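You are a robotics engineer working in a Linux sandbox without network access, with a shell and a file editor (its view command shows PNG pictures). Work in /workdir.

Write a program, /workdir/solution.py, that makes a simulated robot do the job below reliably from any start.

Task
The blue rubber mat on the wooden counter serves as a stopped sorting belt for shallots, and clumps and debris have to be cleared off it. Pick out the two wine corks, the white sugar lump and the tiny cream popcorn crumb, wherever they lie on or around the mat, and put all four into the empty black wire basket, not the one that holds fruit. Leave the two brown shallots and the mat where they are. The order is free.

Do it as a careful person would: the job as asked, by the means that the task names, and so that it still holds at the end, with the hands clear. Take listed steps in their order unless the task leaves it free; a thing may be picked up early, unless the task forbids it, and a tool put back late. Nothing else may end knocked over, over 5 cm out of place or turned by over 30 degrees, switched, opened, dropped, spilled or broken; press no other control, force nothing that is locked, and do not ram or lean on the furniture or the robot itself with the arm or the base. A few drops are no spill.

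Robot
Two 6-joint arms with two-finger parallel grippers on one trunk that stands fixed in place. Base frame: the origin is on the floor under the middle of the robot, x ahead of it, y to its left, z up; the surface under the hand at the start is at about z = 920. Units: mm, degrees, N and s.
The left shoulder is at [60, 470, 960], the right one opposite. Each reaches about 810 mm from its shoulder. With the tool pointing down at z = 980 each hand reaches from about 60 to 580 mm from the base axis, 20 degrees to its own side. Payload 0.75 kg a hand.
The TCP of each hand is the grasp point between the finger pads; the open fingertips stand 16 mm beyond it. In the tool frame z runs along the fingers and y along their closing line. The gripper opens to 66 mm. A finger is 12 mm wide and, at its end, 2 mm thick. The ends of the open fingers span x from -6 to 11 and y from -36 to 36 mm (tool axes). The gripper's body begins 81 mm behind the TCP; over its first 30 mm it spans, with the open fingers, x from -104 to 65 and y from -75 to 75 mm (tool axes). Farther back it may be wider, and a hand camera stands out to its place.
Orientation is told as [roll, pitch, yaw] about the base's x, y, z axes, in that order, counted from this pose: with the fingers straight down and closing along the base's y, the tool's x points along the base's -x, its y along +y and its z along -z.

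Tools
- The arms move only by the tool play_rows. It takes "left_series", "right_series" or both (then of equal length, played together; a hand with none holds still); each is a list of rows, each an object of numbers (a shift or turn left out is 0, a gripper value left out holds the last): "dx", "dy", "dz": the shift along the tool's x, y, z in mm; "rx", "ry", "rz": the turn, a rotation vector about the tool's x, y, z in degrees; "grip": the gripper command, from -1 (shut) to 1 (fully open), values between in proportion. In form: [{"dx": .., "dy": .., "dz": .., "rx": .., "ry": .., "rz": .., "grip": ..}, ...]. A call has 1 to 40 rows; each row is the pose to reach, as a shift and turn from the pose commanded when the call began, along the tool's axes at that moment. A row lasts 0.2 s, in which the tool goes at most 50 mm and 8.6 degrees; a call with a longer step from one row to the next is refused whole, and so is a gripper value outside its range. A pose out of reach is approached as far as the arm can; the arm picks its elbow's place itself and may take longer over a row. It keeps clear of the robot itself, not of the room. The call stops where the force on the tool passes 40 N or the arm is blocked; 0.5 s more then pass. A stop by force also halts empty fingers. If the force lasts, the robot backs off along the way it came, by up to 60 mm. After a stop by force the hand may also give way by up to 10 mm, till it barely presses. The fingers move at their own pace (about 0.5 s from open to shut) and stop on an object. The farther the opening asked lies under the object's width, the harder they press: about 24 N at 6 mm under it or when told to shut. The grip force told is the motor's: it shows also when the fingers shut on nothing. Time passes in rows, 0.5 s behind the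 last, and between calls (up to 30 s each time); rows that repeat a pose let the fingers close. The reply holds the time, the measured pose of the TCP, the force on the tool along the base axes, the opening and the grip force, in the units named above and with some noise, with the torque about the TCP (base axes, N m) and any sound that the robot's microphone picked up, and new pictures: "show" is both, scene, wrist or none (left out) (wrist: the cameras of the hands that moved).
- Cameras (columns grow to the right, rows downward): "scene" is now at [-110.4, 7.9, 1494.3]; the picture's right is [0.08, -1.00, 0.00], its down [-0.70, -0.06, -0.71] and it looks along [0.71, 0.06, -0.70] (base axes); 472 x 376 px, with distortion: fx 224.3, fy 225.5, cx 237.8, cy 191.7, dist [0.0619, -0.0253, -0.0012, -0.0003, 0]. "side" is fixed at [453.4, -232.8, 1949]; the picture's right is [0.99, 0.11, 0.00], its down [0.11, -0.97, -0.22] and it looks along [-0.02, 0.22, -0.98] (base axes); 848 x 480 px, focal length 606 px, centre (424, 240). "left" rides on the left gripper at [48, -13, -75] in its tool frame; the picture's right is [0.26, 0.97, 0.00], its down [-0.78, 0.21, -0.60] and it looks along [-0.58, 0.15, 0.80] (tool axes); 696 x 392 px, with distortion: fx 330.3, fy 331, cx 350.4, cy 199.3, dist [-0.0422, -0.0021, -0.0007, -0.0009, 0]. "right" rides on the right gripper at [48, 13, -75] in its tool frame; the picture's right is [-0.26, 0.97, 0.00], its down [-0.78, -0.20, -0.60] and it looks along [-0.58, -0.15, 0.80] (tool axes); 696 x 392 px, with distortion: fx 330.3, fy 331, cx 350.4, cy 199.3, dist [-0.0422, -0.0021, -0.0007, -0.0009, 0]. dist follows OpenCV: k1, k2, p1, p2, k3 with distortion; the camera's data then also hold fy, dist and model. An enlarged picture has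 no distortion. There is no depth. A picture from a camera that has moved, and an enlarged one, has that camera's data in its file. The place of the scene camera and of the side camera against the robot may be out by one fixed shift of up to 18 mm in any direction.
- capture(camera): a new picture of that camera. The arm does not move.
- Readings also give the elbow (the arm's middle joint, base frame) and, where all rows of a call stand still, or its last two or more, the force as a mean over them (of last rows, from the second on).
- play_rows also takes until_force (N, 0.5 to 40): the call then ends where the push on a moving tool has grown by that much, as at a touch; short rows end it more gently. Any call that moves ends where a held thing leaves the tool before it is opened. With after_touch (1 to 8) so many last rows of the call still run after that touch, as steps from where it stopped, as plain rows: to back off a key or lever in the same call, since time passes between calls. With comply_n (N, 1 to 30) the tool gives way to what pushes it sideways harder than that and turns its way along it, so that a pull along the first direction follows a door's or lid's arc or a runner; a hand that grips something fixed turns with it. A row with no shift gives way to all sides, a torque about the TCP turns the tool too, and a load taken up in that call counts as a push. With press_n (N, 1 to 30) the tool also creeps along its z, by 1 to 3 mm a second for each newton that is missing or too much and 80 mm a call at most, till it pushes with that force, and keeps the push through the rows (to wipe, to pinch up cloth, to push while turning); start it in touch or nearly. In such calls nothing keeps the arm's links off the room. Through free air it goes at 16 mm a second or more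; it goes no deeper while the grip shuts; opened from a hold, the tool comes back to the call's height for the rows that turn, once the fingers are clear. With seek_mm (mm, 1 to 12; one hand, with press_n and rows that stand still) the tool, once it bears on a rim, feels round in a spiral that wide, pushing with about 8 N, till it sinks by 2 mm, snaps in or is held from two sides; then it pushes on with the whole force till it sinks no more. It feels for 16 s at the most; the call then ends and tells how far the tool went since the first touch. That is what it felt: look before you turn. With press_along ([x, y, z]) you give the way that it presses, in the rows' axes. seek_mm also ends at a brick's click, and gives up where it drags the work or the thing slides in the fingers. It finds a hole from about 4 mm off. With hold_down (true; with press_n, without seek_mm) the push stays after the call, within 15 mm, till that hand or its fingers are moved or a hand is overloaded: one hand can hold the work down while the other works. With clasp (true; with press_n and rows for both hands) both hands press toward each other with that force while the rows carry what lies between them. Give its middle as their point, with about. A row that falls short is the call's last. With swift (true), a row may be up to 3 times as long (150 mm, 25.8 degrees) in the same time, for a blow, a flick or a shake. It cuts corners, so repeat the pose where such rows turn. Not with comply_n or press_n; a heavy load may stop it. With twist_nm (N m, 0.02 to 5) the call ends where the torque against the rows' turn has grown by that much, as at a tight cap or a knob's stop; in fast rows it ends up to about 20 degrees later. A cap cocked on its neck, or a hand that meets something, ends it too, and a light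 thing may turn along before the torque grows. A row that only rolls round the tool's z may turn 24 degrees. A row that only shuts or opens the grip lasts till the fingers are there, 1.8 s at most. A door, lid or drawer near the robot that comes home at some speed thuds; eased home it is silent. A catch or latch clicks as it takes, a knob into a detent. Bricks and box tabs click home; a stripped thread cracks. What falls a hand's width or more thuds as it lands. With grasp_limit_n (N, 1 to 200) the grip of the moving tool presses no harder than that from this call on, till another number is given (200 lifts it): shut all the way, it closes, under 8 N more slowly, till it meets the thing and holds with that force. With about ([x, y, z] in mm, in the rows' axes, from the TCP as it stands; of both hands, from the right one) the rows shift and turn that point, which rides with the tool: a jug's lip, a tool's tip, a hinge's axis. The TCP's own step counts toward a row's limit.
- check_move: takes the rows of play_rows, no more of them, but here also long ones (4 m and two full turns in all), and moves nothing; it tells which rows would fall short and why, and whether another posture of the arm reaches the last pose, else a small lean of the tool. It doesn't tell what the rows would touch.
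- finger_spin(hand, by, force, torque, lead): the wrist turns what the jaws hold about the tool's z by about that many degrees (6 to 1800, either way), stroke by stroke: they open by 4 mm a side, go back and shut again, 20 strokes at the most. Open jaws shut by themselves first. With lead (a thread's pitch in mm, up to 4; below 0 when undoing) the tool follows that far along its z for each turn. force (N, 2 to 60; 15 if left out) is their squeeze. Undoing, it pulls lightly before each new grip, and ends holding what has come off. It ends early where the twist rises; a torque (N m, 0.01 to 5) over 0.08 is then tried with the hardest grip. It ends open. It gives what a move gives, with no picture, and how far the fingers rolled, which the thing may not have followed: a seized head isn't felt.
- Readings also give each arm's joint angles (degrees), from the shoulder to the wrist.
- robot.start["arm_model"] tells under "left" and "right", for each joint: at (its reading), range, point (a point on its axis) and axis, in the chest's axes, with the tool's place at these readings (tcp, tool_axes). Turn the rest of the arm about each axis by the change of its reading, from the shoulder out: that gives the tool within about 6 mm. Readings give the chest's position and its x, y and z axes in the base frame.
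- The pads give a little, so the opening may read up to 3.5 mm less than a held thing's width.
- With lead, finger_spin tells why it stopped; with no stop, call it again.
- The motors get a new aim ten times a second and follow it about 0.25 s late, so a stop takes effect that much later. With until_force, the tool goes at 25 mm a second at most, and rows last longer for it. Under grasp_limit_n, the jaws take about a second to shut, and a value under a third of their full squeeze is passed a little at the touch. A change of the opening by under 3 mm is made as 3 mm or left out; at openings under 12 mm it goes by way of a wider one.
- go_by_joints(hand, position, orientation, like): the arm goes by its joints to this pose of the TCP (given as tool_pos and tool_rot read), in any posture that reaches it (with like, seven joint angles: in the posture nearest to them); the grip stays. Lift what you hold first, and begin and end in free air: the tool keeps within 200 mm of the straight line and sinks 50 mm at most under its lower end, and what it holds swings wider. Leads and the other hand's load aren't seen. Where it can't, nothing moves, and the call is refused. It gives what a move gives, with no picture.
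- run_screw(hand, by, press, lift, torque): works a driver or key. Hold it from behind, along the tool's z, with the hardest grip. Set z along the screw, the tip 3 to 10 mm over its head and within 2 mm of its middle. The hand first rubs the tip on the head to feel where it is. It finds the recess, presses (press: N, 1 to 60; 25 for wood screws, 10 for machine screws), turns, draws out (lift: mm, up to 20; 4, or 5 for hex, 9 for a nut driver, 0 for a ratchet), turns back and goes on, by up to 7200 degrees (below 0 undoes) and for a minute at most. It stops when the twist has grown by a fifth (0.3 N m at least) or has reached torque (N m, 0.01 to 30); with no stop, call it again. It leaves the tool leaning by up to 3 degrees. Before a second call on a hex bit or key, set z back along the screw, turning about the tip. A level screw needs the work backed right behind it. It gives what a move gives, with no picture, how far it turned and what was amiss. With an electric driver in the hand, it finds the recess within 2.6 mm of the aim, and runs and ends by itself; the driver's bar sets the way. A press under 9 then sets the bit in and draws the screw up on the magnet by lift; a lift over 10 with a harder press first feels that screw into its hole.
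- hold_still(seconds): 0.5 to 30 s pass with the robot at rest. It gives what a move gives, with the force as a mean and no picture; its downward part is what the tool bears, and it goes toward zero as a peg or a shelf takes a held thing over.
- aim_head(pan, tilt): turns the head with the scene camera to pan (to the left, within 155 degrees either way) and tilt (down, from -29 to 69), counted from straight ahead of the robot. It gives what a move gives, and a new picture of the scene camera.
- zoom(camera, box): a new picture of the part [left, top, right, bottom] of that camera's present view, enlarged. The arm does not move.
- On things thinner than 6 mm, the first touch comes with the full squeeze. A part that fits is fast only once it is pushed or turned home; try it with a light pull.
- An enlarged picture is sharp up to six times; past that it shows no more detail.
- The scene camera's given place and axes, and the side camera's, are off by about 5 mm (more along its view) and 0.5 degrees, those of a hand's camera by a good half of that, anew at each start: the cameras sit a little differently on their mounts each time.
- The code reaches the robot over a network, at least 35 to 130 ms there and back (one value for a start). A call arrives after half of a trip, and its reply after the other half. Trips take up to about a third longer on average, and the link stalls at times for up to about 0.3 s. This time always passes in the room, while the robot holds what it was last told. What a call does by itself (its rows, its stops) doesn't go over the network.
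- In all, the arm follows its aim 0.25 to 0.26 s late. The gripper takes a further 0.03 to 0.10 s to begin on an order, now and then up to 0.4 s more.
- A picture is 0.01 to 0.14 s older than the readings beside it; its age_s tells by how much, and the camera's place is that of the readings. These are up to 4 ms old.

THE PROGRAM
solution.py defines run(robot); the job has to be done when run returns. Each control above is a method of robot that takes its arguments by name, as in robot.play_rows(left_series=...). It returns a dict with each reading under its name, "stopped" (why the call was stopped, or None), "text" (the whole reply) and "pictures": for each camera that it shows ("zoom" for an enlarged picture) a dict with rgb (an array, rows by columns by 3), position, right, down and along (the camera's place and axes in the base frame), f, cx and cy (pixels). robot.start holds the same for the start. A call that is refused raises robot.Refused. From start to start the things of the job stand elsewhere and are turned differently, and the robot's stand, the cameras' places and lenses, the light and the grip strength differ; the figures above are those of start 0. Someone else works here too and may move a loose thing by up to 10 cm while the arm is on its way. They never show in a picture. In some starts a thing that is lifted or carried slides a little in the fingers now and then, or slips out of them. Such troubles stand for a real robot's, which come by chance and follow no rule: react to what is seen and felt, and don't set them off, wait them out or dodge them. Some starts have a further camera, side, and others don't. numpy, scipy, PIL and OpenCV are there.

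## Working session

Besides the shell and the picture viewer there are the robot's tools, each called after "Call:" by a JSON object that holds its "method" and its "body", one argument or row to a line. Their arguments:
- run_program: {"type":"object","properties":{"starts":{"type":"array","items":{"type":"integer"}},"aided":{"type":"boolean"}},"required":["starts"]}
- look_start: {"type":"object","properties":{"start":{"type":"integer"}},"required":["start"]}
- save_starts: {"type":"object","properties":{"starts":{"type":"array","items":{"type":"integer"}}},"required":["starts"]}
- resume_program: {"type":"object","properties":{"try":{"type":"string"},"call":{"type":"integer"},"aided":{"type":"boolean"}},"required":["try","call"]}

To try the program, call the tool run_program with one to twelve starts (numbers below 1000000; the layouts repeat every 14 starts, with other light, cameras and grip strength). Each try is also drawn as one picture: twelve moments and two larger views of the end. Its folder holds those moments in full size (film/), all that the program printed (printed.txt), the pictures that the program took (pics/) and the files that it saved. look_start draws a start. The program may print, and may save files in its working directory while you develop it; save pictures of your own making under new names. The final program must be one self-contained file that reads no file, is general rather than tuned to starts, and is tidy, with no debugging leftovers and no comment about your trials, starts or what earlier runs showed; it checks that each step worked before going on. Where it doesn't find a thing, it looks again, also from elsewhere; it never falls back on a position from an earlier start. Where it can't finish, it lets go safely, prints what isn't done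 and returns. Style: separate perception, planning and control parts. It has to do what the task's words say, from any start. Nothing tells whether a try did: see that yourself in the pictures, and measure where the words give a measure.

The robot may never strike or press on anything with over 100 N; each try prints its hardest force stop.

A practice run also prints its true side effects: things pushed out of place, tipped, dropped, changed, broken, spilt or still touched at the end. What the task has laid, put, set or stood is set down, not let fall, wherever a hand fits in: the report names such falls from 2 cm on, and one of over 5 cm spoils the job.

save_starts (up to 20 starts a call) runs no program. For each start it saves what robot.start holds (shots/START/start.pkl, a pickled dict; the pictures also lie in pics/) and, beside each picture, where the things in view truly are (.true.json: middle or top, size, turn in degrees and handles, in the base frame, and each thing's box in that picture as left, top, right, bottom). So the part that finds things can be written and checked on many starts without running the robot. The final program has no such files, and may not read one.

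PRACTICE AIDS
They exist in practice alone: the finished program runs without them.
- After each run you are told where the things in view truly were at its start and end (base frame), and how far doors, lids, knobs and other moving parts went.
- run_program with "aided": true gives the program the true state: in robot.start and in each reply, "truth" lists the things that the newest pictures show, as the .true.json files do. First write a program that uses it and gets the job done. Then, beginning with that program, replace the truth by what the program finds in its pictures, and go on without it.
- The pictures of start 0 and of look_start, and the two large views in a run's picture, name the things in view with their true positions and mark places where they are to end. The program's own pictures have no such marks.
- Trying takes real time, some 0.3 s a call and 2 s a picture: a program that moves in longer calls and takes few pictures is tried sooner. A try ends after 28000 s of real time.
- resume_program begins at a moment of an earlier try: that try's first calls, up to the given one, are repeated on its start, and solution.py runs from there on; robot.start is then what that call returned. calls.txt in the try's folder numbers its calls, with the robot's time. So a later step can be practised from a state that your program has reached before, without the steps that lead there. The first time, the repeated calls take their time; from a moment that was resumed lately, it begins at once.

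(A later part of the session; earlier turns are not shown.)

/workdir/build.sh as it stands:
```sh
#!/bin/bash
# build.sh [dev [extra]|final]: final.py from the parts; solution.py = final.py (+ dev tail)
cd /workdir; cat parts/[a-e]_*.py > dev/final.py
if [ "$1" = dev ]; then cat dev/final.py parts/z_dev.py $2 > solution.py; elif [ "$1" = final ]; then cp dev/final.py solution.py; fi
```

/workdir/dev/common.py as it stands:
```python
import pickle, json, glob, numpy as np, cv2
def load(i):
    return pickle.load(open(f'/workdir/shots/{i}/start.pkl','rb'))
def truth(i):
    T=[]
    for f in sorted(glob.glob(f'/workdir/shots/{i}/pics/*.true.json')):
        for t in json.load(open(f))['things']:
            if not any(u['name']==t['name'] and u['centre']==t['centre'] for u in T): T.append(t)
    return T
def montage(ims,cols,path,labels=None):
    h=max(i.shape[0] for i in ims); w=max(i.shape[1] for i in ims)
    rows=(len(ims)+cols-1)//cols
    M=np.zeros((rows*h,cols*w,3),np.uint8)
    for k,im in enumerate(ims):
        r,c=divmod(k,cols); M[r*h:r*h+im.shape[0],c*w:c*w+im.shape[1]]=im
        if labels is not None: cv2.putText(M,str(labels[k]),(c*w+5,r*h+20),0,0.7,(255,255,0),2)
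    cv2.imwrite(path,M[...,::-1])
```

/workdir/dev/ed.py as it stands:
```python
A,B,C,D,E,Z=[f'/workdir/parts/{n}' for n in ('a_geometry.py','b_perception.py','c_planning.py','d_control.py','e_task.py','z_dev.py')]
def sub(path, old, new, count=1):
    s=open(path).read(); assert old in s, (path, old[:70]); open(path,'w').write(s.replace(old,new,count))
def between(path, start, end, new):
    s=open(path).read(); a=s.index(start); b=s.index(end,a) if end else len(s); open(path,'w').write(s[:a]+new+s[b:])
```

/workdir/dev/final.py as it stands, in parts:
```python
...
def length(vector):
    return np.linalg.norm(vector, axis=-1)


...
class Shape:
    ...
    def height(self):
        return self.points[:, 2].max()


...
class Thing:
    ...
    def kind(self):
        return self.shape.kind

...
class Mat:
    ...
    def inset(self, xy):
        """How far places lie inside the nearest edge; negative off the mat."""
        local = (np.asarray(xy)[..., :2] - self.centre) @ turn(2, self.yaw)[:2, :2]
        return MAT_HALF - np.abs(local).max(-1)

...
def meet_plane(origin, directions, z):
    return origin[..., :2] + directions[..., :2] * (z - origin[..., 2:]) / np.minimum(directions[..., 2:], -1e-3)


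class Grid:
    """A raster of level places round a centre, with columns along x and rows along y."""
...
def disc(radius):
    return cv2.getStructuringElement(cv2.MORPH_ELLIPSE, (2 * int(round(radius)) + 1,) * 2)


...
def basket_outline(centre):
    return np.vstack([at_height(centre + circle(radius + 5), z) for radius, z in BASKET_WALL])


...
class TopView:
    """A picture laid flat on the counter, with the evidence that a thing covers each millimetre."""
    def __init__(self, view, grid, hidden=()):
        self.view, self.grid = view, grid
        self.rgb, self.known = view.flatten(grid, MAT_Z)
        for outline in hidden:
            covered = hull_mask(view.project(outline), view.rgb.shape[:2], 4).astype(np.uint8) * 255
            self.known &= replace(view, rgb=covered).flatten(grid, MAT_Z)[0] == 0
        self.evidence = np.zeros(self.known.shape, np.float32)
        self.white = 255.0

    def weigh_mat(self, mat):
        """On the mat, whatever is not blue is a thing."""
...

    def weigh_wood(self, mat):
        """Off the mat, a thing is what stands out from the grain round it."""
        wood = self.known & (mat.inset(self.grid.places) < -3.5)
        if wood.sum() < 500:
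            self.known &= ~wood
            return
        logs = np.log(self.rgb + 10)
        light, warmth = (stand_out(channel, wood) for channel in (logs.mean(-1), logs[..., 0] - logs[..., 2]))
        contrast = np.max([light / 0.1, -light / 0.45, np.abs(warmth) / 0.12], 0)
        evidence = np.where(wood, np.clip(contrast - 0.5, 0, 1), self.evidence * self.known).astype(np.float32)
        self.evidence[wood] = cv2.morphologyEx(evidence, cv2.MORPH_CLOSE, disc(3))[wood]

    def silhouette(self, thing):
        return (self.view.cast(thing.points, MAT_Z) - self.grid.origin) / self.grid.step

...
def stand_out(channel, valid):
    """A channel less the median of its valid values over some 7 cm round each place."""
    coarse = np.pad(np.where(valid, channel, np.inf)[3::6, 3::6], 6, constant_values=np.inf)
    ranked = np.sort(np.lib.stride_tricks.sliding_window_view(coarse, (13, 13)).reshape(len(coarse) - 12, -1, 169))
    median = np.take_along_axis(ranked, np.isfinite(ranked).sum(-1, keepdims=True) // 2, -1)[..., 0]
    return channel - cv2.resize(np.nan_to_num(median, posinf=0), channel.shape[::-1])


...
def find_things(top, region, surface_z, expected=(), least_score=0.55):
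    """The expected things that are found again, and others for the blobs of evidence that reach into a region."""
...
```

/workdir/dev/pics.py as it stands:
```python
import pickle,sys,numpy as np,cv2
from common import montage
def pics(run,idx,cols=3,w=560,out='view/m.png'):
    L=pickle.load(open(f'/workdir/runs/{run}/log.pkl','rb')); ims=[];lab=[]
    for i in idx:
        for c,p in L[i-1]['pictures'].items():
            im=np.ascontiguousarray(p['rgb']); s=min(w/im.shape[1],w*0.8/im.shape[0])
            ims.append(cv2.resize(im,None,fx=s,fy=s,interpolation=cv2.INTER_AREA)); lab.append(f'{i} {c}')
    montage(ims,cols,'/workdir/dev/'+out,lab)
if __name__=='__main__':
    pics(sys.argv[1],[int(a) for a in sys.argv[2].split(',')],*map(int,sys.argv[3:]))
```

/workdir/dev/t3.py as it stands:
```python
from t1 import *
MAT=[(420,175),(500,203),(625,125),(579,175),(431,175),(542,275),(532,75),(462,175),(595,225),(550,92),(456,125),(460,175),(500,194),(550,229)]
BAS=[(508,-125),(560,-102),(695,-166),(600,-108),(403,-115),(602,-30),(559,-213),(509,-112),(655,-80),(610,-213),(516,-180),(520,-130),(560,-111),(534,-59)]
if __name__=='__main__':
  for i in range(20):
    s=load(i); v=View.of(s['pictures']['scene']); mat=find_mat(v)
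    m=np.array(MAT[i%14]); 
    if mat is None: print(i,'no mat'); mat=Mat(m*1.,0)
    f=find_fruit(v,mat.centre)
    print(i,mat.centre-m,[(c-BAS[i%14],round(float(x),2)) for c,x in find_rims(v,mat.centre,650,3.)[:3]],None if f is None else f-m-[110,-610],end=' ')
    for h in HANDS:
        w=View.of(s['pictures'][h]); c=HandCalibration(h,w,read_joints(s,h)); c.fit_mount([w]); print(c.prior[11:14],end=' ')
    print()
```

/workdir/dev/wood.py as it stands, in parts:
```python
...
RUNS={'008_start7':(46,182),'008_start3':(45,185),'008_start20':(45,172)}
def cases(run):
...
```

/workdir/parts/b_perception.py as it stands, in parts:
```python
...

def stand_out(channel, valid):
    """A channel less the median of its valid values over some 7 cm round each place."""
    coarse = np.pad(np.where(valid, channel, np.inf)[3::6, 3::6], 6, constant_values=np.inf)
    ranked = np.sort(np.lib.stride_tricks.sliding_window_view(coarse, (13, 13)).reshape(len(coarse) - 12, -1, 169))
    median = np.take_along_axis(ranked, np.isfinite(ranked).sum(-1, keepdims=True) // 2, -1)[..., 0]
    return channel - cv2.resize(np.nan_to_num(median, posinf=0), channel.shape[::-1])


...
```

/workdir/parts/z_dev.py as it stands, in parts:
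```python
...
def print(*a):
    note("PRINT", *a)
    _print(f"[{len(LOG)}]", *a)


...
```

View /workdir/dev/view/m.png

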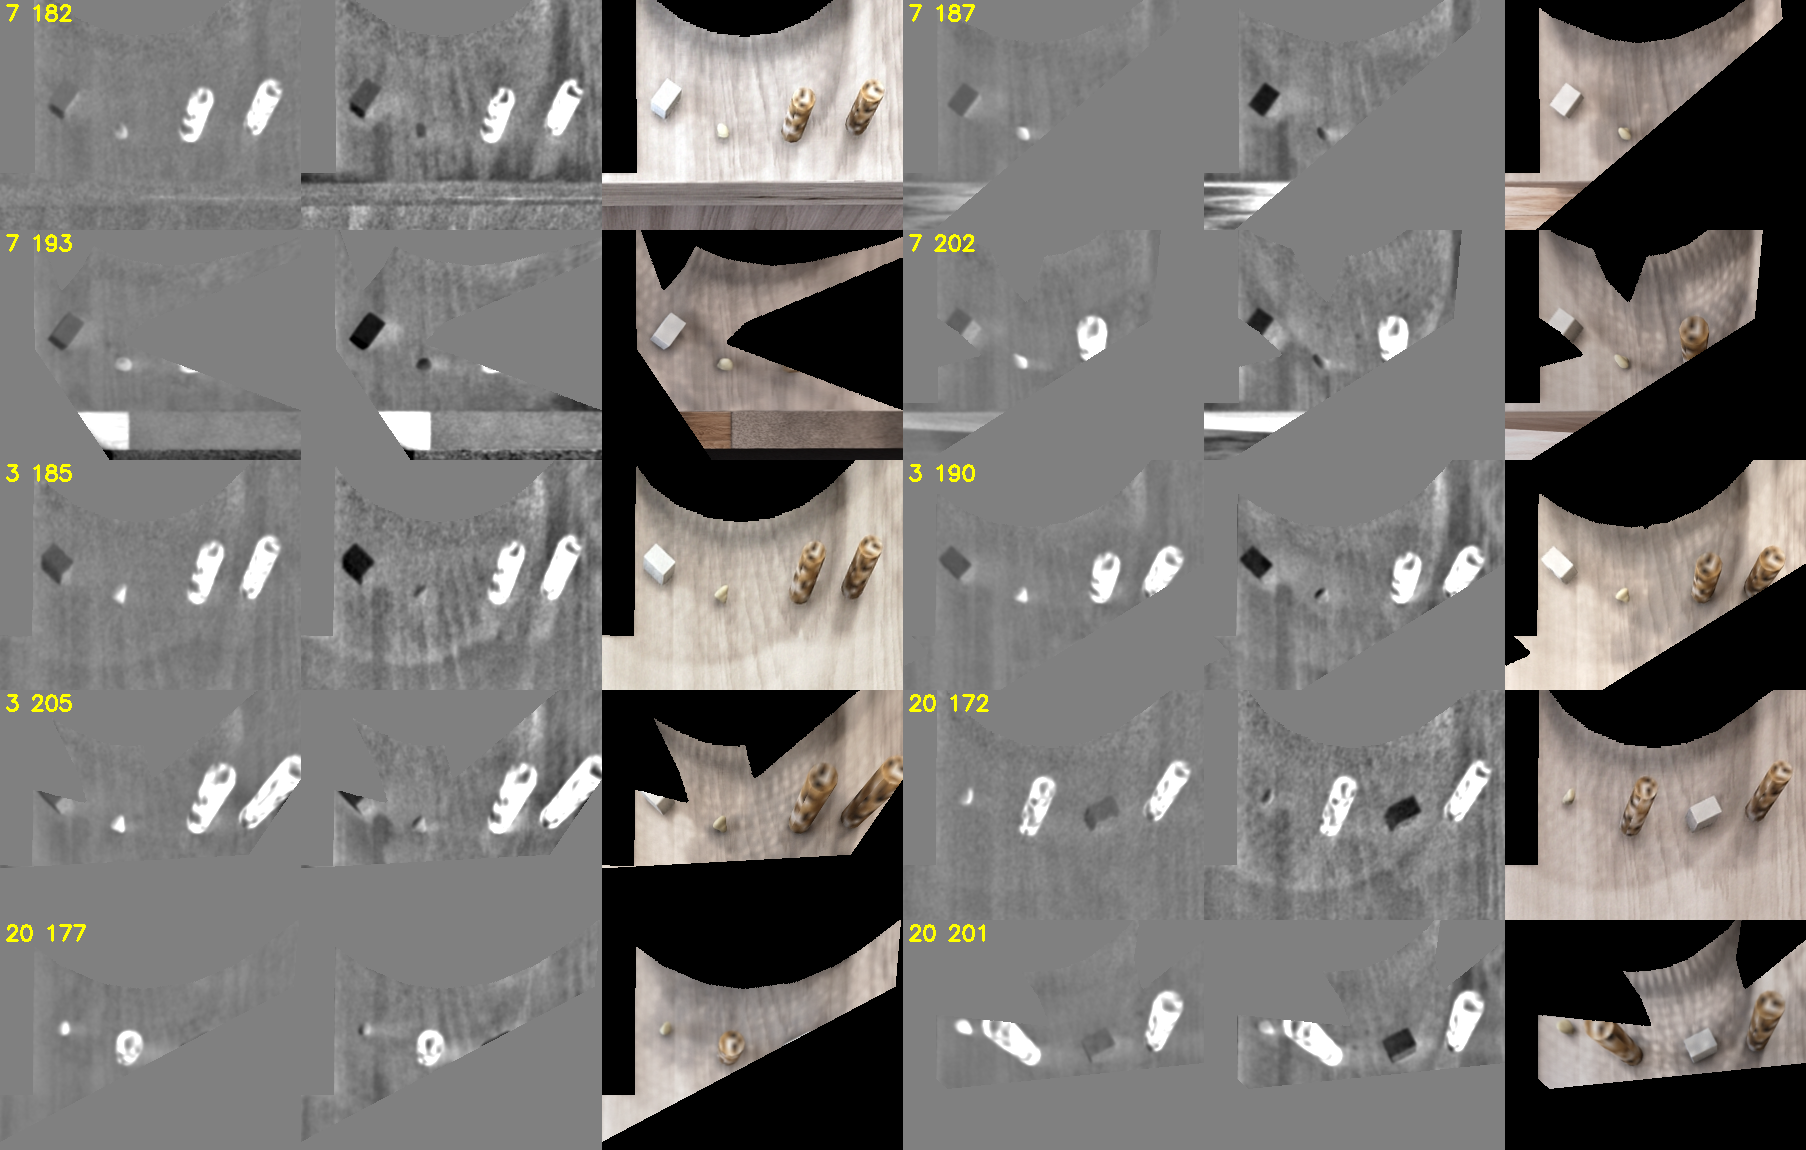

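```bash
cd /workdir/dev && export OMP_NUM_THREADS=1 OPENBLAS_NUM_THREADS=1 && cat > e1.py <<'EOF'
from ed import *
between(B,'    def weigh_wood(self, mat):','    def silhouette(self, thing):','''    def weigh_wood(self, mat):
        """Off the mat, a thing is what differs in hue from the grain round it; shadows hardly do."""
        wood = self.known & (mat.inset(self.grid.places) < -3.5)
        if wood.sum() < 500:
            self.known &= ~wood
            return
        self.white = self.white or 0.95 * np.median(self.rgb[wood].max(-1))
        red, green, blue = np.log(cv2.GaussianBlur(self.rgb, (0, 0), 0.8) + 10).transpose(2, 0, 1)
        light, warmth, yellowness = (stand_out(c, wood) for c in (green, red - blue, 2 * green - red - blue))
        contrast = np.max([warmth / 0.11, (0.12 * np.maximum(light, 0) - warmth) / 0.055, yellowness / 0.042], 0)
        evidence = np.where(wood, np.clip(contrast - 0.5, 0, 1), self.evidence * self.known).astype(np.float32)
        self.evidence[wood] = cv2.morphologyEx(evidence, cv2.MORPH_CLOSE, disc(2))[wood]

''')
sub(B,'self.white = 255.0','self.white = None')
EOF
python3 e1.py && cd .. && ./build.sh && cd dev && cat > w2.py <<'EOF'
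from wood import *
import final
ims=[];lab=[]
def tell(t): return f"{t.kind[:5]}{'' if t.shape.usual else '*'}({t.foot[0]:.0f},{t.foot[1]:.0f} s{t.score:.2f})"
for run in RUNS:
  for i,mat,bas,fruit,v,hid,truth in cases(run):
    c=meet_plane(v.place,v.axes[:,2],923)
    g=Grid(np.round(c),260); t0=time.time(); top=TopView(v,g,[basket_outline(bas),*hid])
    top.weigh_mat(mat); w=top.white; top.weigh_wood(mat)
    wood=top.known&(mat.inset(g.places)<-3.5)
    found=find_things(top,top.known,mat.surface_z)
    out=[]
    for t in found:
        if t.kind=='shallot' and mat.inset(t.foot)>0: continue
        if not truth and mat.inset(t.foot)>0: continue
        d=[(length(t.foot[:2]-p),n) for n,p in truth]
        d=min(d) if d else (999,'')
        out.append(tell(t)+(f' ok{d[0]:.0f}' if d[0]<12 and d[1]==t.kind else ' FALSE'))
    print(run[9:],i,w and round(w/np.median(top.rgb[wood].max(-1)),2),'%.1fs'%(time.time()-t0),out)
    if len(sys.argv)>1 and run.endswith(sys.argv[1]):
        im=np.hstack([top.rgb*top.known[...,None],np.repeat((top.evidence*top.known)[...,None],3,-1)*255]).astype(np.uint8)
        ims.append(cv2.resize(im,None,fx=.6,fy=.6,interpolation=cv2.INTER_AREA)); lab.append(i)
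if ims: montage(ims,3,'view/m.png',lab)
EOF
python3 w2.py 7
```

```text
7 46 1.11 0.2s []
7 47 1.04 0.5s []
7 48 1.18 0.2s []
7 182 1.16 0.6s ['cork(331,-160 s0.80) ok1', 'popco(327,-91 s0.82) ok1', 'sugar(359,-32 s0.63) ok2']
7 183 1.03 0.2s []
7 184 1.18 0.3s []
7 187 1.23 1.0s ['popco(326,-89 s0.83) ok2', 'sugar*(358,-32 s0.78) ok1']
7 190 1.09 1.0s ['cork(330,-159 s0.76) ok0', 'popco(328,-89 s0.82) ok1', 'sugar(361,-31 s0.65) ok3']
7 193 1.29 1.1s ['sugar*(288,-222 s0.64) FALSE', 'popco(325,-91 s0.84) ok2', 'sugar(358,-33 s0.93) ok0']
7 196 1.23 1.4s ['cork(338,-224 s0.70) ok1', 'cork(330,-160 s0.83) ok0', 'popco(327,-90 s0.83) ok1', 'sugar(360,-31 s0.71) ok3']
7 199 1.14 1.1s ['cork(339,-223 s0.78) ok1', 'cork(331,-159 s0.73) ok1', 'sugar*(197,-46 s0.57) FALSE', 'popco(328,-88 s0.81) ok3', 'sugar(360,-30 s0.62) ok3']
7 202 1.18 0.9s ['cork(330,-159 s0.74) ok1', 'popco(328,-88 s0.83) ok2']
7 205 1.15 1.8s ['cork(338,-223 s0.85) ok1', 'cork(330,-159 s0.83) ok1', 'popco(328,-88 s0.81) ok2', 'sugar(360,-30 s0.66) ok4']
7 208 1.09 1.2s ['cork(339,-223 s0.84) ok1', 'shall(338,-153 s0.74) FALSE', 'popco(328,-88 s0.82) ok2', 'sugar(363,-26 s0.58) ok9']
7 211 1.06 0.8s ['cork(339,-222 s0.77) ok2', 'cork(331,-158 s0.74) ok1', 'popco(328,-89 s0.79) ok1']
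7 214 None 1.7s ['cork(338,-223 s0.91) ok1', 'sugar(288,-165 s0.56) FALSE', 'cork(331,-159 s0.70) ok1']
7 217 1.09 1.1s ['cork(338,-223 s0.84) ok1', 'sugar(288,-165 s0.57) FALSE', 'shall(337,-152 s0.69) FALSE']
7 220 None 1.0s ['cork(338,-222 s0.89) ok2', 'shall(335,-151 s0.59) FALSE', 'popco(327,-89 s0.58) ok1']
3 45 0.96 0.4s []
3 46 0.98 0.8s []
3 47 1.3 0.4s []
3 185 0.99 0.7s ['cork(424,-193 s0.83) ok1', 'popco(420,-114 s0.82) ok2', 'sugar(449,-51 s0.86) ok1']
3 186 0.99 0.2s []
3 187 1.35 0.2s []
3 190 1.02 0.9s ['cork(424,-193 s0.78) ok1', 'popco(420,-114 s0.80) ok2', 'sugar(453,-46 s0.74) ok7']
3 193 0.97 0.8s ['cork(425,-192 s0.76) ok1', 'popco(419,-114 s0.81) ok2', 'sugar(449,-50 s0.73) ok2']
3 196 None 0.2s []
3 199 1.04 0.9s ['cork(430,-245 s0.71) ok1', 'cork(424,-193 s0.79) ok1', 'popco(419,-114 s0.81) ok1', 'sugar(449,-50 s0.75) ok1']
3 202 1.01 0.8s ['cork(429,-244 s0.76) ok1', 'cork(425,-192 s0.75) ok1', 'popco(419,-113 s0.83) ok1', 'sugar(456,-42 s0.67) FALSE']
3 205 1.19 0.8s ['cork(425,-193 s0.69) ok1', 'popco(420,-113 s0.74) ok2', 'popco(445,-47 s0.55) FALSE']
3 208 1.04 0.7s ['cork(430,-244 s0.82) ok1', 'cork(424,-193 s0.78) ok2', 'popco(419,-114 s0.75) ok2']
3 211 0.98 0.9s ['cork(430,-245 s0.84) ok1', 'shall(433,-188 s0.73) FALSE', 'popco(420,-113 s0.80) ok2', 'sugar(452,-42 s0.70) ok10']
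3 214 1.1 0.8s ['cork(429,-244 s0.79) ok1', 'cork(424,-192 s0.65) ok1', 'popco(419,-113 s0.82) ok1']
3 217 None 0.7s ['cork(429,-244 s0.85) ok1', 'cork(423,-193 s0.65) ok2']
3 220 None 0.8s ['cork(431,-245 s0.83) ok2', 'shall(433,-186 s0.73) FALSE']
3 223 None 0.7s ['cork(429,-245 s0.83) ok1', 'shall(432,-184 s0.71) FALSE', 'popco(419,-113 s0.82) ok1']
20 45 0.97 0.2s []
20 46 0.98 1.0s []
20 47 1.15 0.2s []
20 172 1.0 0.3s ['cork(386,-210 s0.80) ok2', 'popco(410,-146 s0.82) ok1']
20 173 0.98 0.5s []
20 174 1.16 0.2s []
20 177 1.16 0.5s ['cork(385,-209 s0.82) ok1', 'popco(409,-147 s0.85) ok2']
20 180 1.07 0.7s ['sugar*(390,-277 s0.61) ok2', 'cork(385,-209 s0.86) ok0', 'popco(411,-146 s0.86) ok1']
20 183 1.34 0.9s ['sugar(392,-280 s0.94) ok2', 'cork(385,-210 s0.75) ok2', 'popco(410,-147 s0.84) ok2']
20 186 1.23 0.9s ['cork(398,-335 s0.70) ok1', 'sugar(391,-278 s0.62) ok1', 'cork(385,-210 s0.79) ok1', 'popco(410,-148 s0.88) ok3']
20 189 1.11 0.9s ['cork(400,-334 s0.78) ok1', 'sugar(394,-277 s0.72) ok4', 'cork(385,-209 s0.87) ok1', 'popco(411,-146 s0.85) ok1']
20 192 1.27 0.9s ['cork(399,-335 s0.78) ok2', 'sugar(392,-279 s0.75) ok2', 'cork(386,-209 s0.80) ok1', 'popco(410,-147 s0.85) ok2']
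20 195 None 1.0s ['cork(399,-335 s0.79) ok2', 'sugar(392,-279 s0.67) ok2', 'cork(385,-210 s0.80) ok1']
20 198 1.08 0.9s ['cork(400,-333 s0.81) ok1', 'sugar(397,-276 s0.65) ok7', 'cork(387,-208 s0.87) ok2']
20 201 1.22 0.9s ['cork(400,-335 s0.68) ok1', 'sugar(392,-278 s0.72) ok2', 'cork(385,-209 s0.83) ok1', 'popco(410,-146 s0.83) ok0']
20 204 None 0.7s ['cork(399,-335 s0.82) ok1', 'sugar*(391,-278 s0.77) ok1']
20 207 1.03 1.0s ['popco(768,-459 s0.56) FALSE', 'cork(401,-334 s0.83) ok2', 'sugar(397,-276 s0.65) ok7']
20 210 None 1.1s ['cork(400,-334 s0.84) ok1', 'sugar(393,-276 s0.70) ok3', 'cork(384,-209 s0.55) ok1']
```

View /workdir/dev/view/m.png

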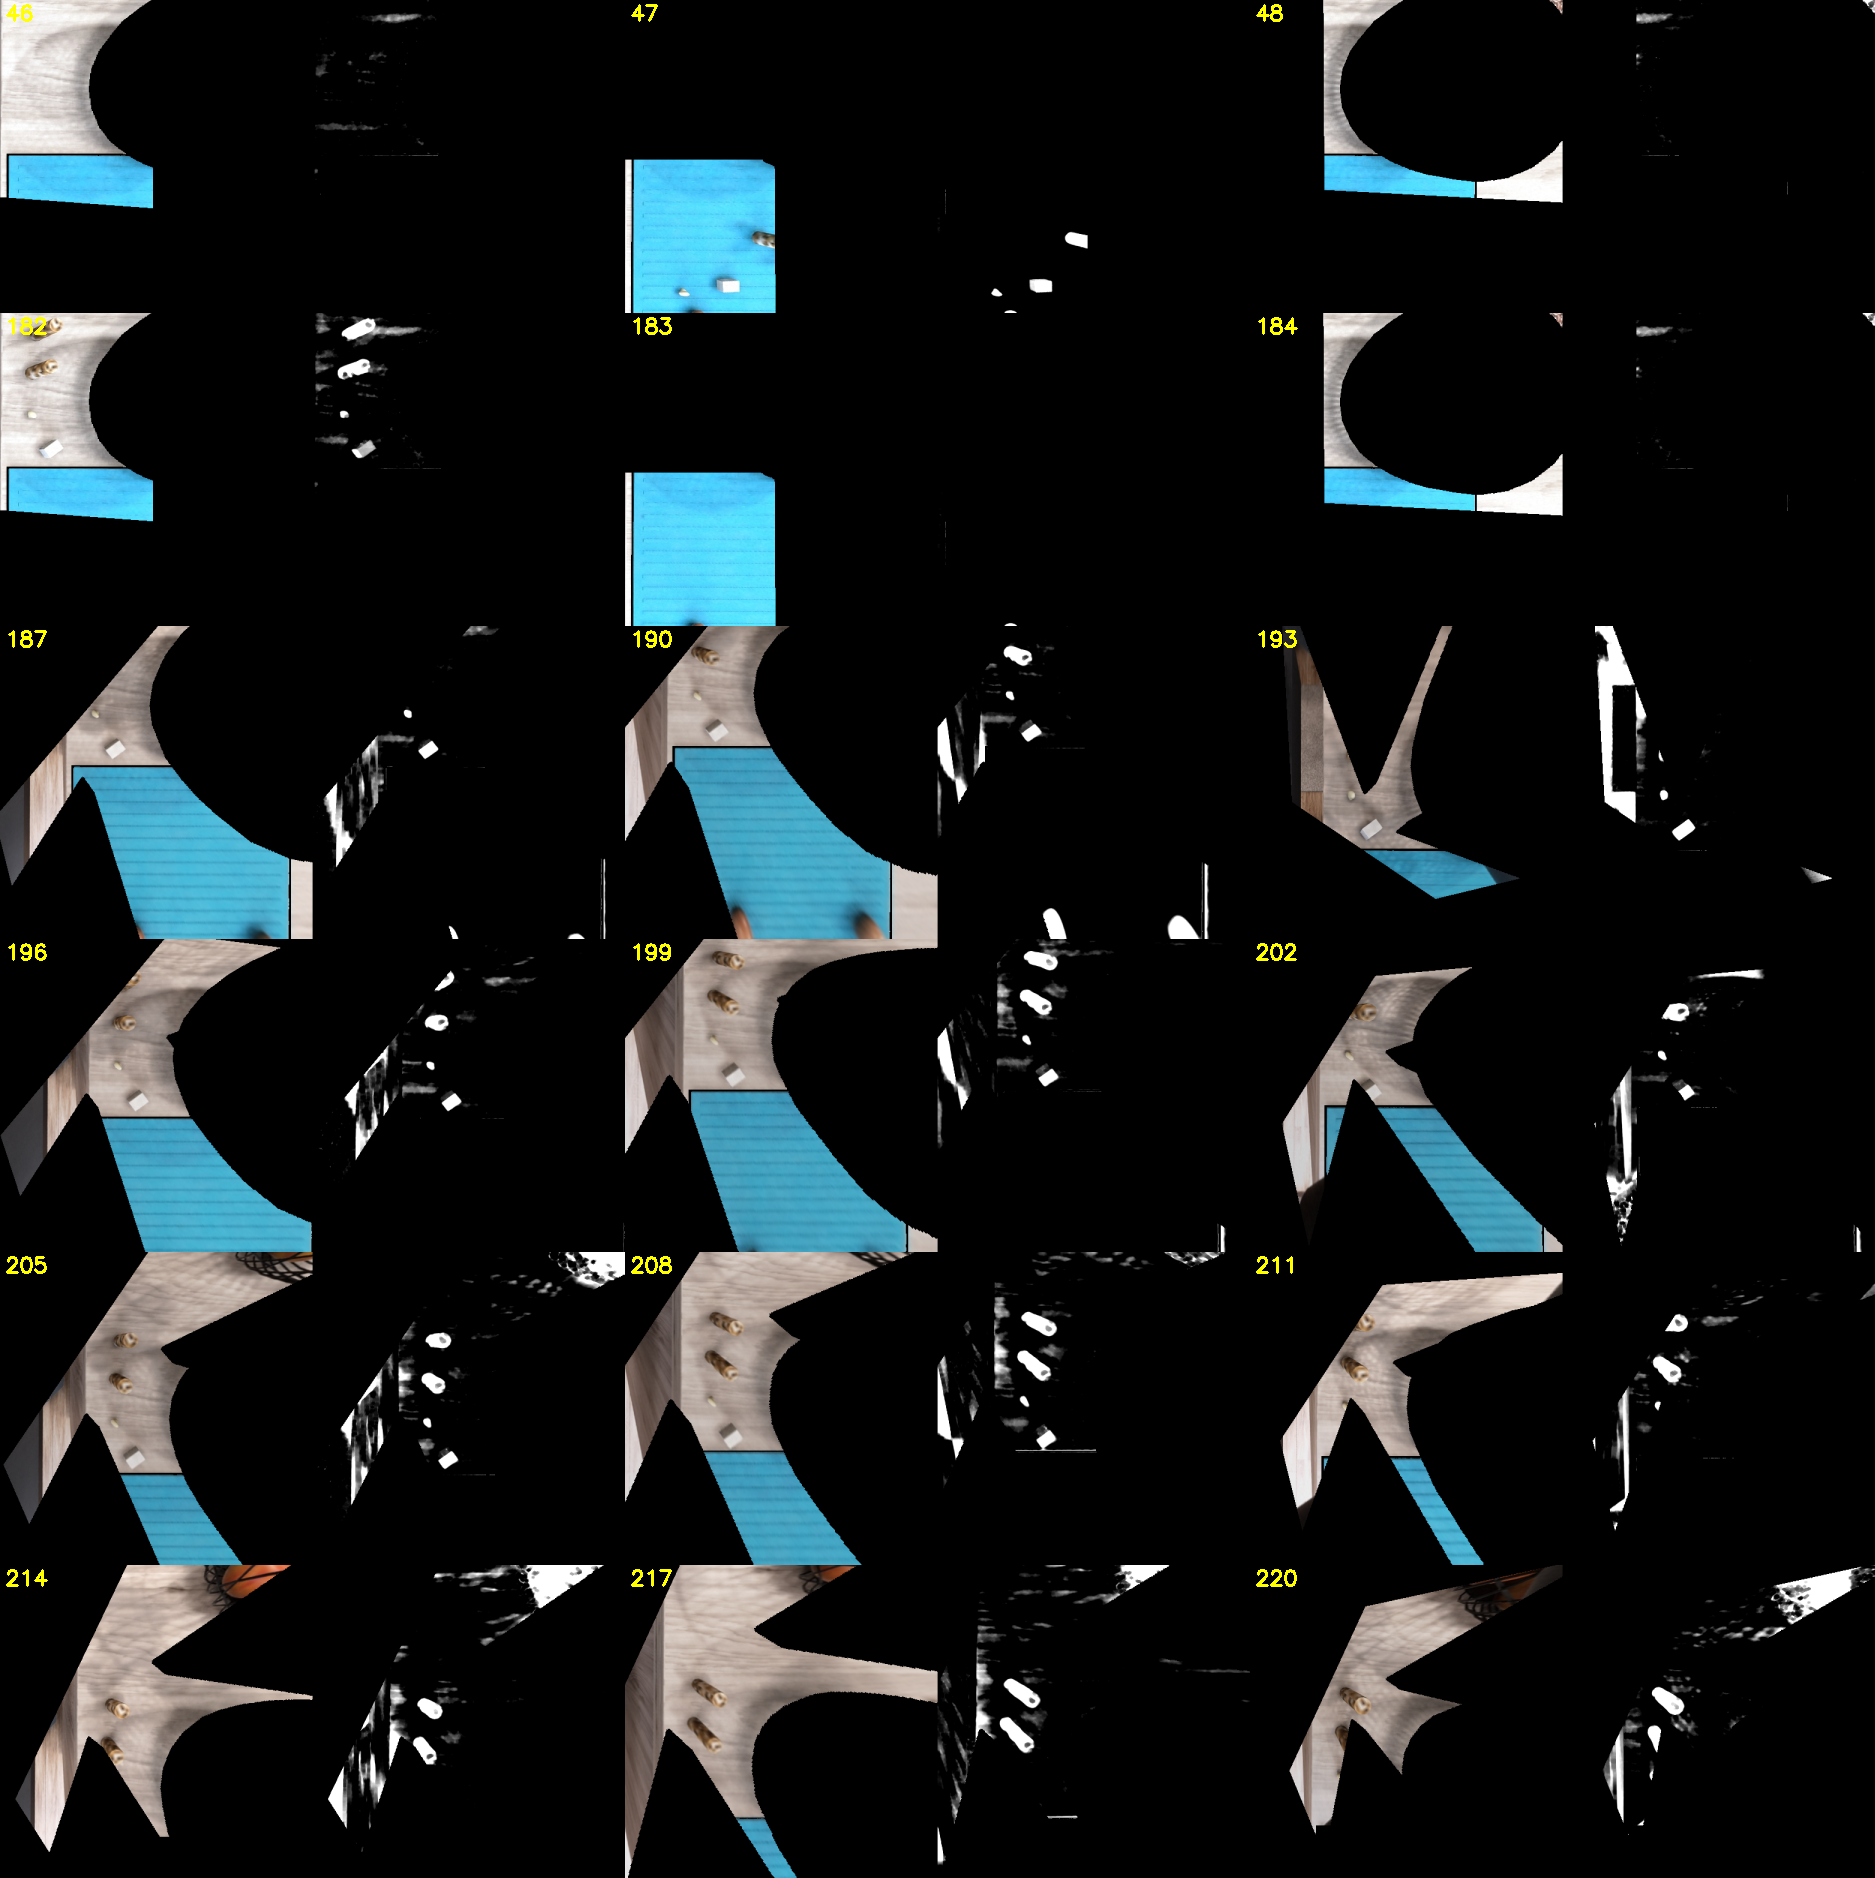

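```bash
cd /workdir/dev && export OMP_NUM_THREADS=1 OPENBLAS_NUM_THREADS=1 && cat > e1.py <<'EOF'
from ed import *
sub(B,'''        evidence = np.where(wood, np.clip(contrast - 0.5, 0, 1), self.evidence * self.known).astype(np.float32)
        self.evidence[wood] = cv2.morphologyEx(evidence, cv2.MORPH_CLOSE, disc(2))[wood]
''','''        self.evidence[wood] = outlined(contrast * wood)[wood]
''')
sub(B,'''def stand_out(channel, valid):''','''def outlined(contrast):
    """Evidence from a contrast that is 1 at the least for a thing: holes closed, edges at half their height."""
    contrast = cv2.morphologyEx(contrast.astype(np.float32), cv2.MORPH_CLOSE, disc(3))
    return np.clip(contrast / np.maximum(0.4 * cv2.dilate(contrast, disc(3)), 1) - 0.5, 0, 1)


def stand_out(channel, valid):''')
EOF
python3 e1.py && cd .. && ./build.sh && cd dev && python3 w2.py | cut -c1-200; python3 - <<'EOF'
from pics import *
ims=[];lab=[]
for run,idx in (('006_start0',(142,203,234)),('007_start2',(346,376,434)),('007_start8',(81,194,263)),('007_start9',(155,190,222))):
    L=pickle.load(open(f'/workdir/runs/{run}/log.pkl','rb'))
    for i in idx:
        ims.append(cv2.resize(np.ascontiguousarray(L[i-1]['pictures']['right']['rgb']),None,fx=.9,fy=.9,interpolation=cv2.INTER_AREA)); lab.append(f'{run[4:]} {i}')
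montage(ims,3,'view/m.png',lab)
EOF
```

```text
7 46 1.11 0.3s []
7 47 1.04 0.5s []
7 48 1.18 0.2s []
7 182 1.16 0.6s ['cork(332,-160 s0.77) ok2', 'popco(327,-91 s0.81) ok1', 'sugar(359,-33 s0.64) ok1']
7 183 1.03 0.2s []
7 184 1.18 0.2s []
7 187 1.23 1.0s ['popco(326,-89 s0.84) ok2', 'sugar*(358,-32 s0.78) ok1']
7 190 1.09 1.0s ['cork(330,-159 s0.68) ok0', 'popco(328,-89 s0.81) ok1', 'sugar(360,-31 s0.66) ok3']
7 193 1.29 1.0s ['sugar*(288,-222 s0.64) FALSE', 'popco(325,-91 s0.85) ok2', 'sugar(358,-33 s0.93) ok0']
7 196 1.23 1.3s ['cork(337,-224 s0.67) ok1', 'cork(330,-160 s0.80) ok0', 'popco(327,-89 s0.83) ok2', 'sugar(360,-31 s0.71) ok3']
7 199 1.14 1.2s ['cork(339,-223 s0.73) ok1', 'cork(330,-159 s0.65) ok1', 'sugar*(197,-46 s0.57) FALSE', 'popco(328,-88 s0.79) ok3', 'sugar(360,-30 s0.63) ok3']
7 202 1.18 0.9s ['cork(330,-158 s0.71) ok1', 'popco(328,-88 s0.81) ok2']
7 205 1.15 2.1s ['cork(339,-224 s0.82) ok2', 'cork(330,-159 s0.77) ok1', 'popco(328,-88 s0.82) ok2', 'sugar(360,-30 s0.67) ok4']
7 208 1.09 1.3s ['cork(339,-222 s0.78) ok2', 'shall(338,-153 s0.69) FALSE', 'popco(328,-88 s0.79) ok2', 'sugar(363,-26 s0.59) ok9']
7 211 1.06 0.8s ['cork(339,-223 s0.73) ok1', 'cork(331,-157 s0.67) ok2', 'popco(328,-89 s0.76) ok1']
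7 214 None 1.5s ['cork(339,-223 s0.87) ok2', 'cork(331,-159 s0.64) ok1']
7 217 1.09 1.1s ['cork(338,-223 s0.78) ok1', 'sugar(288,-165 s0.57) FALSE', 'shall(337,-151 s0.66) FALSE']
7 220 None 1.0s ['cork(338,-222 s0.84) ok2']
3 45 0.96 0.4s []
3 46 0.98 0.8s []
3 47 1.3 0.4s []
3 185 0.99 0.6s ['cork(425,-193 s0.80) ok2', 'popco(420,-114 s0.80) ok2', 'sugar(449,-51 s0.85) ok1']
3 186 0.99 0.2s []
3 187 1.35 0.2s []
3 190 1.02 0.8s ['cork(424,-192 s0.73) ok0', 'popco(420,-114 s0.82) ok2', 'sugar(453,-46 s0.74) ok7']
3 193 0.97 0.7s ['cork(425,-192 s0.70) ok1', 'popco(419,-114 s0.82) ok2', 'sugar(449,-50 s0.73) ok2']
3 196 None 0.2s []
3 199 1.04 1.0s ['cork(430,-246 s0.66) ok3', 'cork(425,-193 s0.71) ok1', 'popco(419,-114 s0.82) ok1', 'sugar(449,-50 s0.76) ok1']
3 202 1.01 0.8s ['cork(430,-244 s0.71) ok2', 'cork(424,-192 s0.68) ok1', 'popco(419,-113 s0.83) ok1', 'sugar(456,-42 s0.68) FALSE']
3 205 1.19 0.9s ['cork(425,-192 s0.65) ok1', 'popco(420,-113 s0.77) ok2', 'popco(445,-47 s0.55) FALSE']
3 208 1.04 0.6s ['cork(430,-244 s0.78) ok1', 'cork(424,-192 s0.70) ok1', 'popco(419,-114 s0.75) ok2']
3 211 0.98 0.8s ['cork(431,-245 s0.76) ok2', 'shall(433,-188 s0.68) FALSE', 'popco(420,-113 s0.80) ok2', 'sugar(452,-42 s0.69) ok10']
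3 214 1.1 0.7s ['cork(430,-244 s0.73) ok1', 'cork(424,-192 s0.58) ok0', 'popco(419,-113 s0.83) ok1']
3 217 None 0.7s ['cork(430,-244 s0.79) ok1', 'cork(423,-192 s0.61) ok1']
3 220 None 0.9s ['cork(431,-245 s0.78) ok2', 'shall(433,-186 s0.69) FALSE']
3 223 None 0.8s ['cork(430,-245 s0.79) ok2', 'shall(432,-184 s0.65) FALSE', 'popco(419,-113 s0.82) ok1']
20 45 0.97 0.2s []
20 46 0.98 0.9s []
20 47 1.15 0.2s []
20 172 1.0 0.3s ['cork(386,-210 s0.80) ok2', 'popco(410,-146 s0.81) ok1']
20 173 0.98 0.5s []
20 174 1.16 0.2s []
20 177 1.16 0.6s ['cork(385,-209 s0.81) ok1', 'popco(409,-147 s0.83) ok2']
20 180 1.07 0.8s ['sugar*(390,-277 s0.61) ok2', 'cork(385,-209 s0.83) ok0', 'popco(411,-146 s0.83) ok1']
20 183 1.34 0.9s ['sugar(392,-280 s0.93) ok2', 'cork(385,-210 s0.75) ok2', 'popco(409,-146 s0.81) ok2']
20 186 1.23 0.8s ['cork(398,-335 s0.68) ok1', 'sugar(391,-278 s0.62) ok1', 'cork(384,-210 s0.78) ok2', 'popco(410,-148 s0.86) ok3']
20 189 1.11 0.8s ['cork(400,-334 s0.76) ok1', 'sugar(394,-277 s0.72) ok4', 'cork(385,-209 s0.85) ok1', 'popco(411,-146 s0.83) ok1']
20 192 1.27 0.9s ['cork(400,-335 s0.78) ok2', 'sugar(392,-279 s0.74) ok2', 'cork(385,-209 s0.79) ok1', 'popco(411,-146 s0.84) ok1']
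20 195 None 1.0s ['cork(399,-335 s0.77) ok2', 'sugar(392,-279 s0.68) ok2', 'cork(385,-209 s0.77) ok1']
20 198 1.08 0.9s ['cork(400,-333 s0.78) ok1', 'sugar(397,-276 s0.65) ok7', 'cork(387,-208 s0.85) ok2']
20 201 1.22 1.0s ['cork(400,-335 s0.65) ok1', 'sugar(392,-278 s0.72) ok2', 'cork(385,-208 s0.80) ok0', 'popco(410,-146 s0.86) ok0']
20 204 None 0.7s ['cork(399,-335 s0.78) ok1', 'sugar*(391,-278 s0.77) ok1']
20 207 1.03 0.9s ['cork(401,-334 s0.80) ok2', 'sugar(397,-276 s0.65) ok7']
20 210 None 0.9s ['cork(400,-334 s0.81) ok1', 'sugar(393,-276 s0.69) ok3']
```

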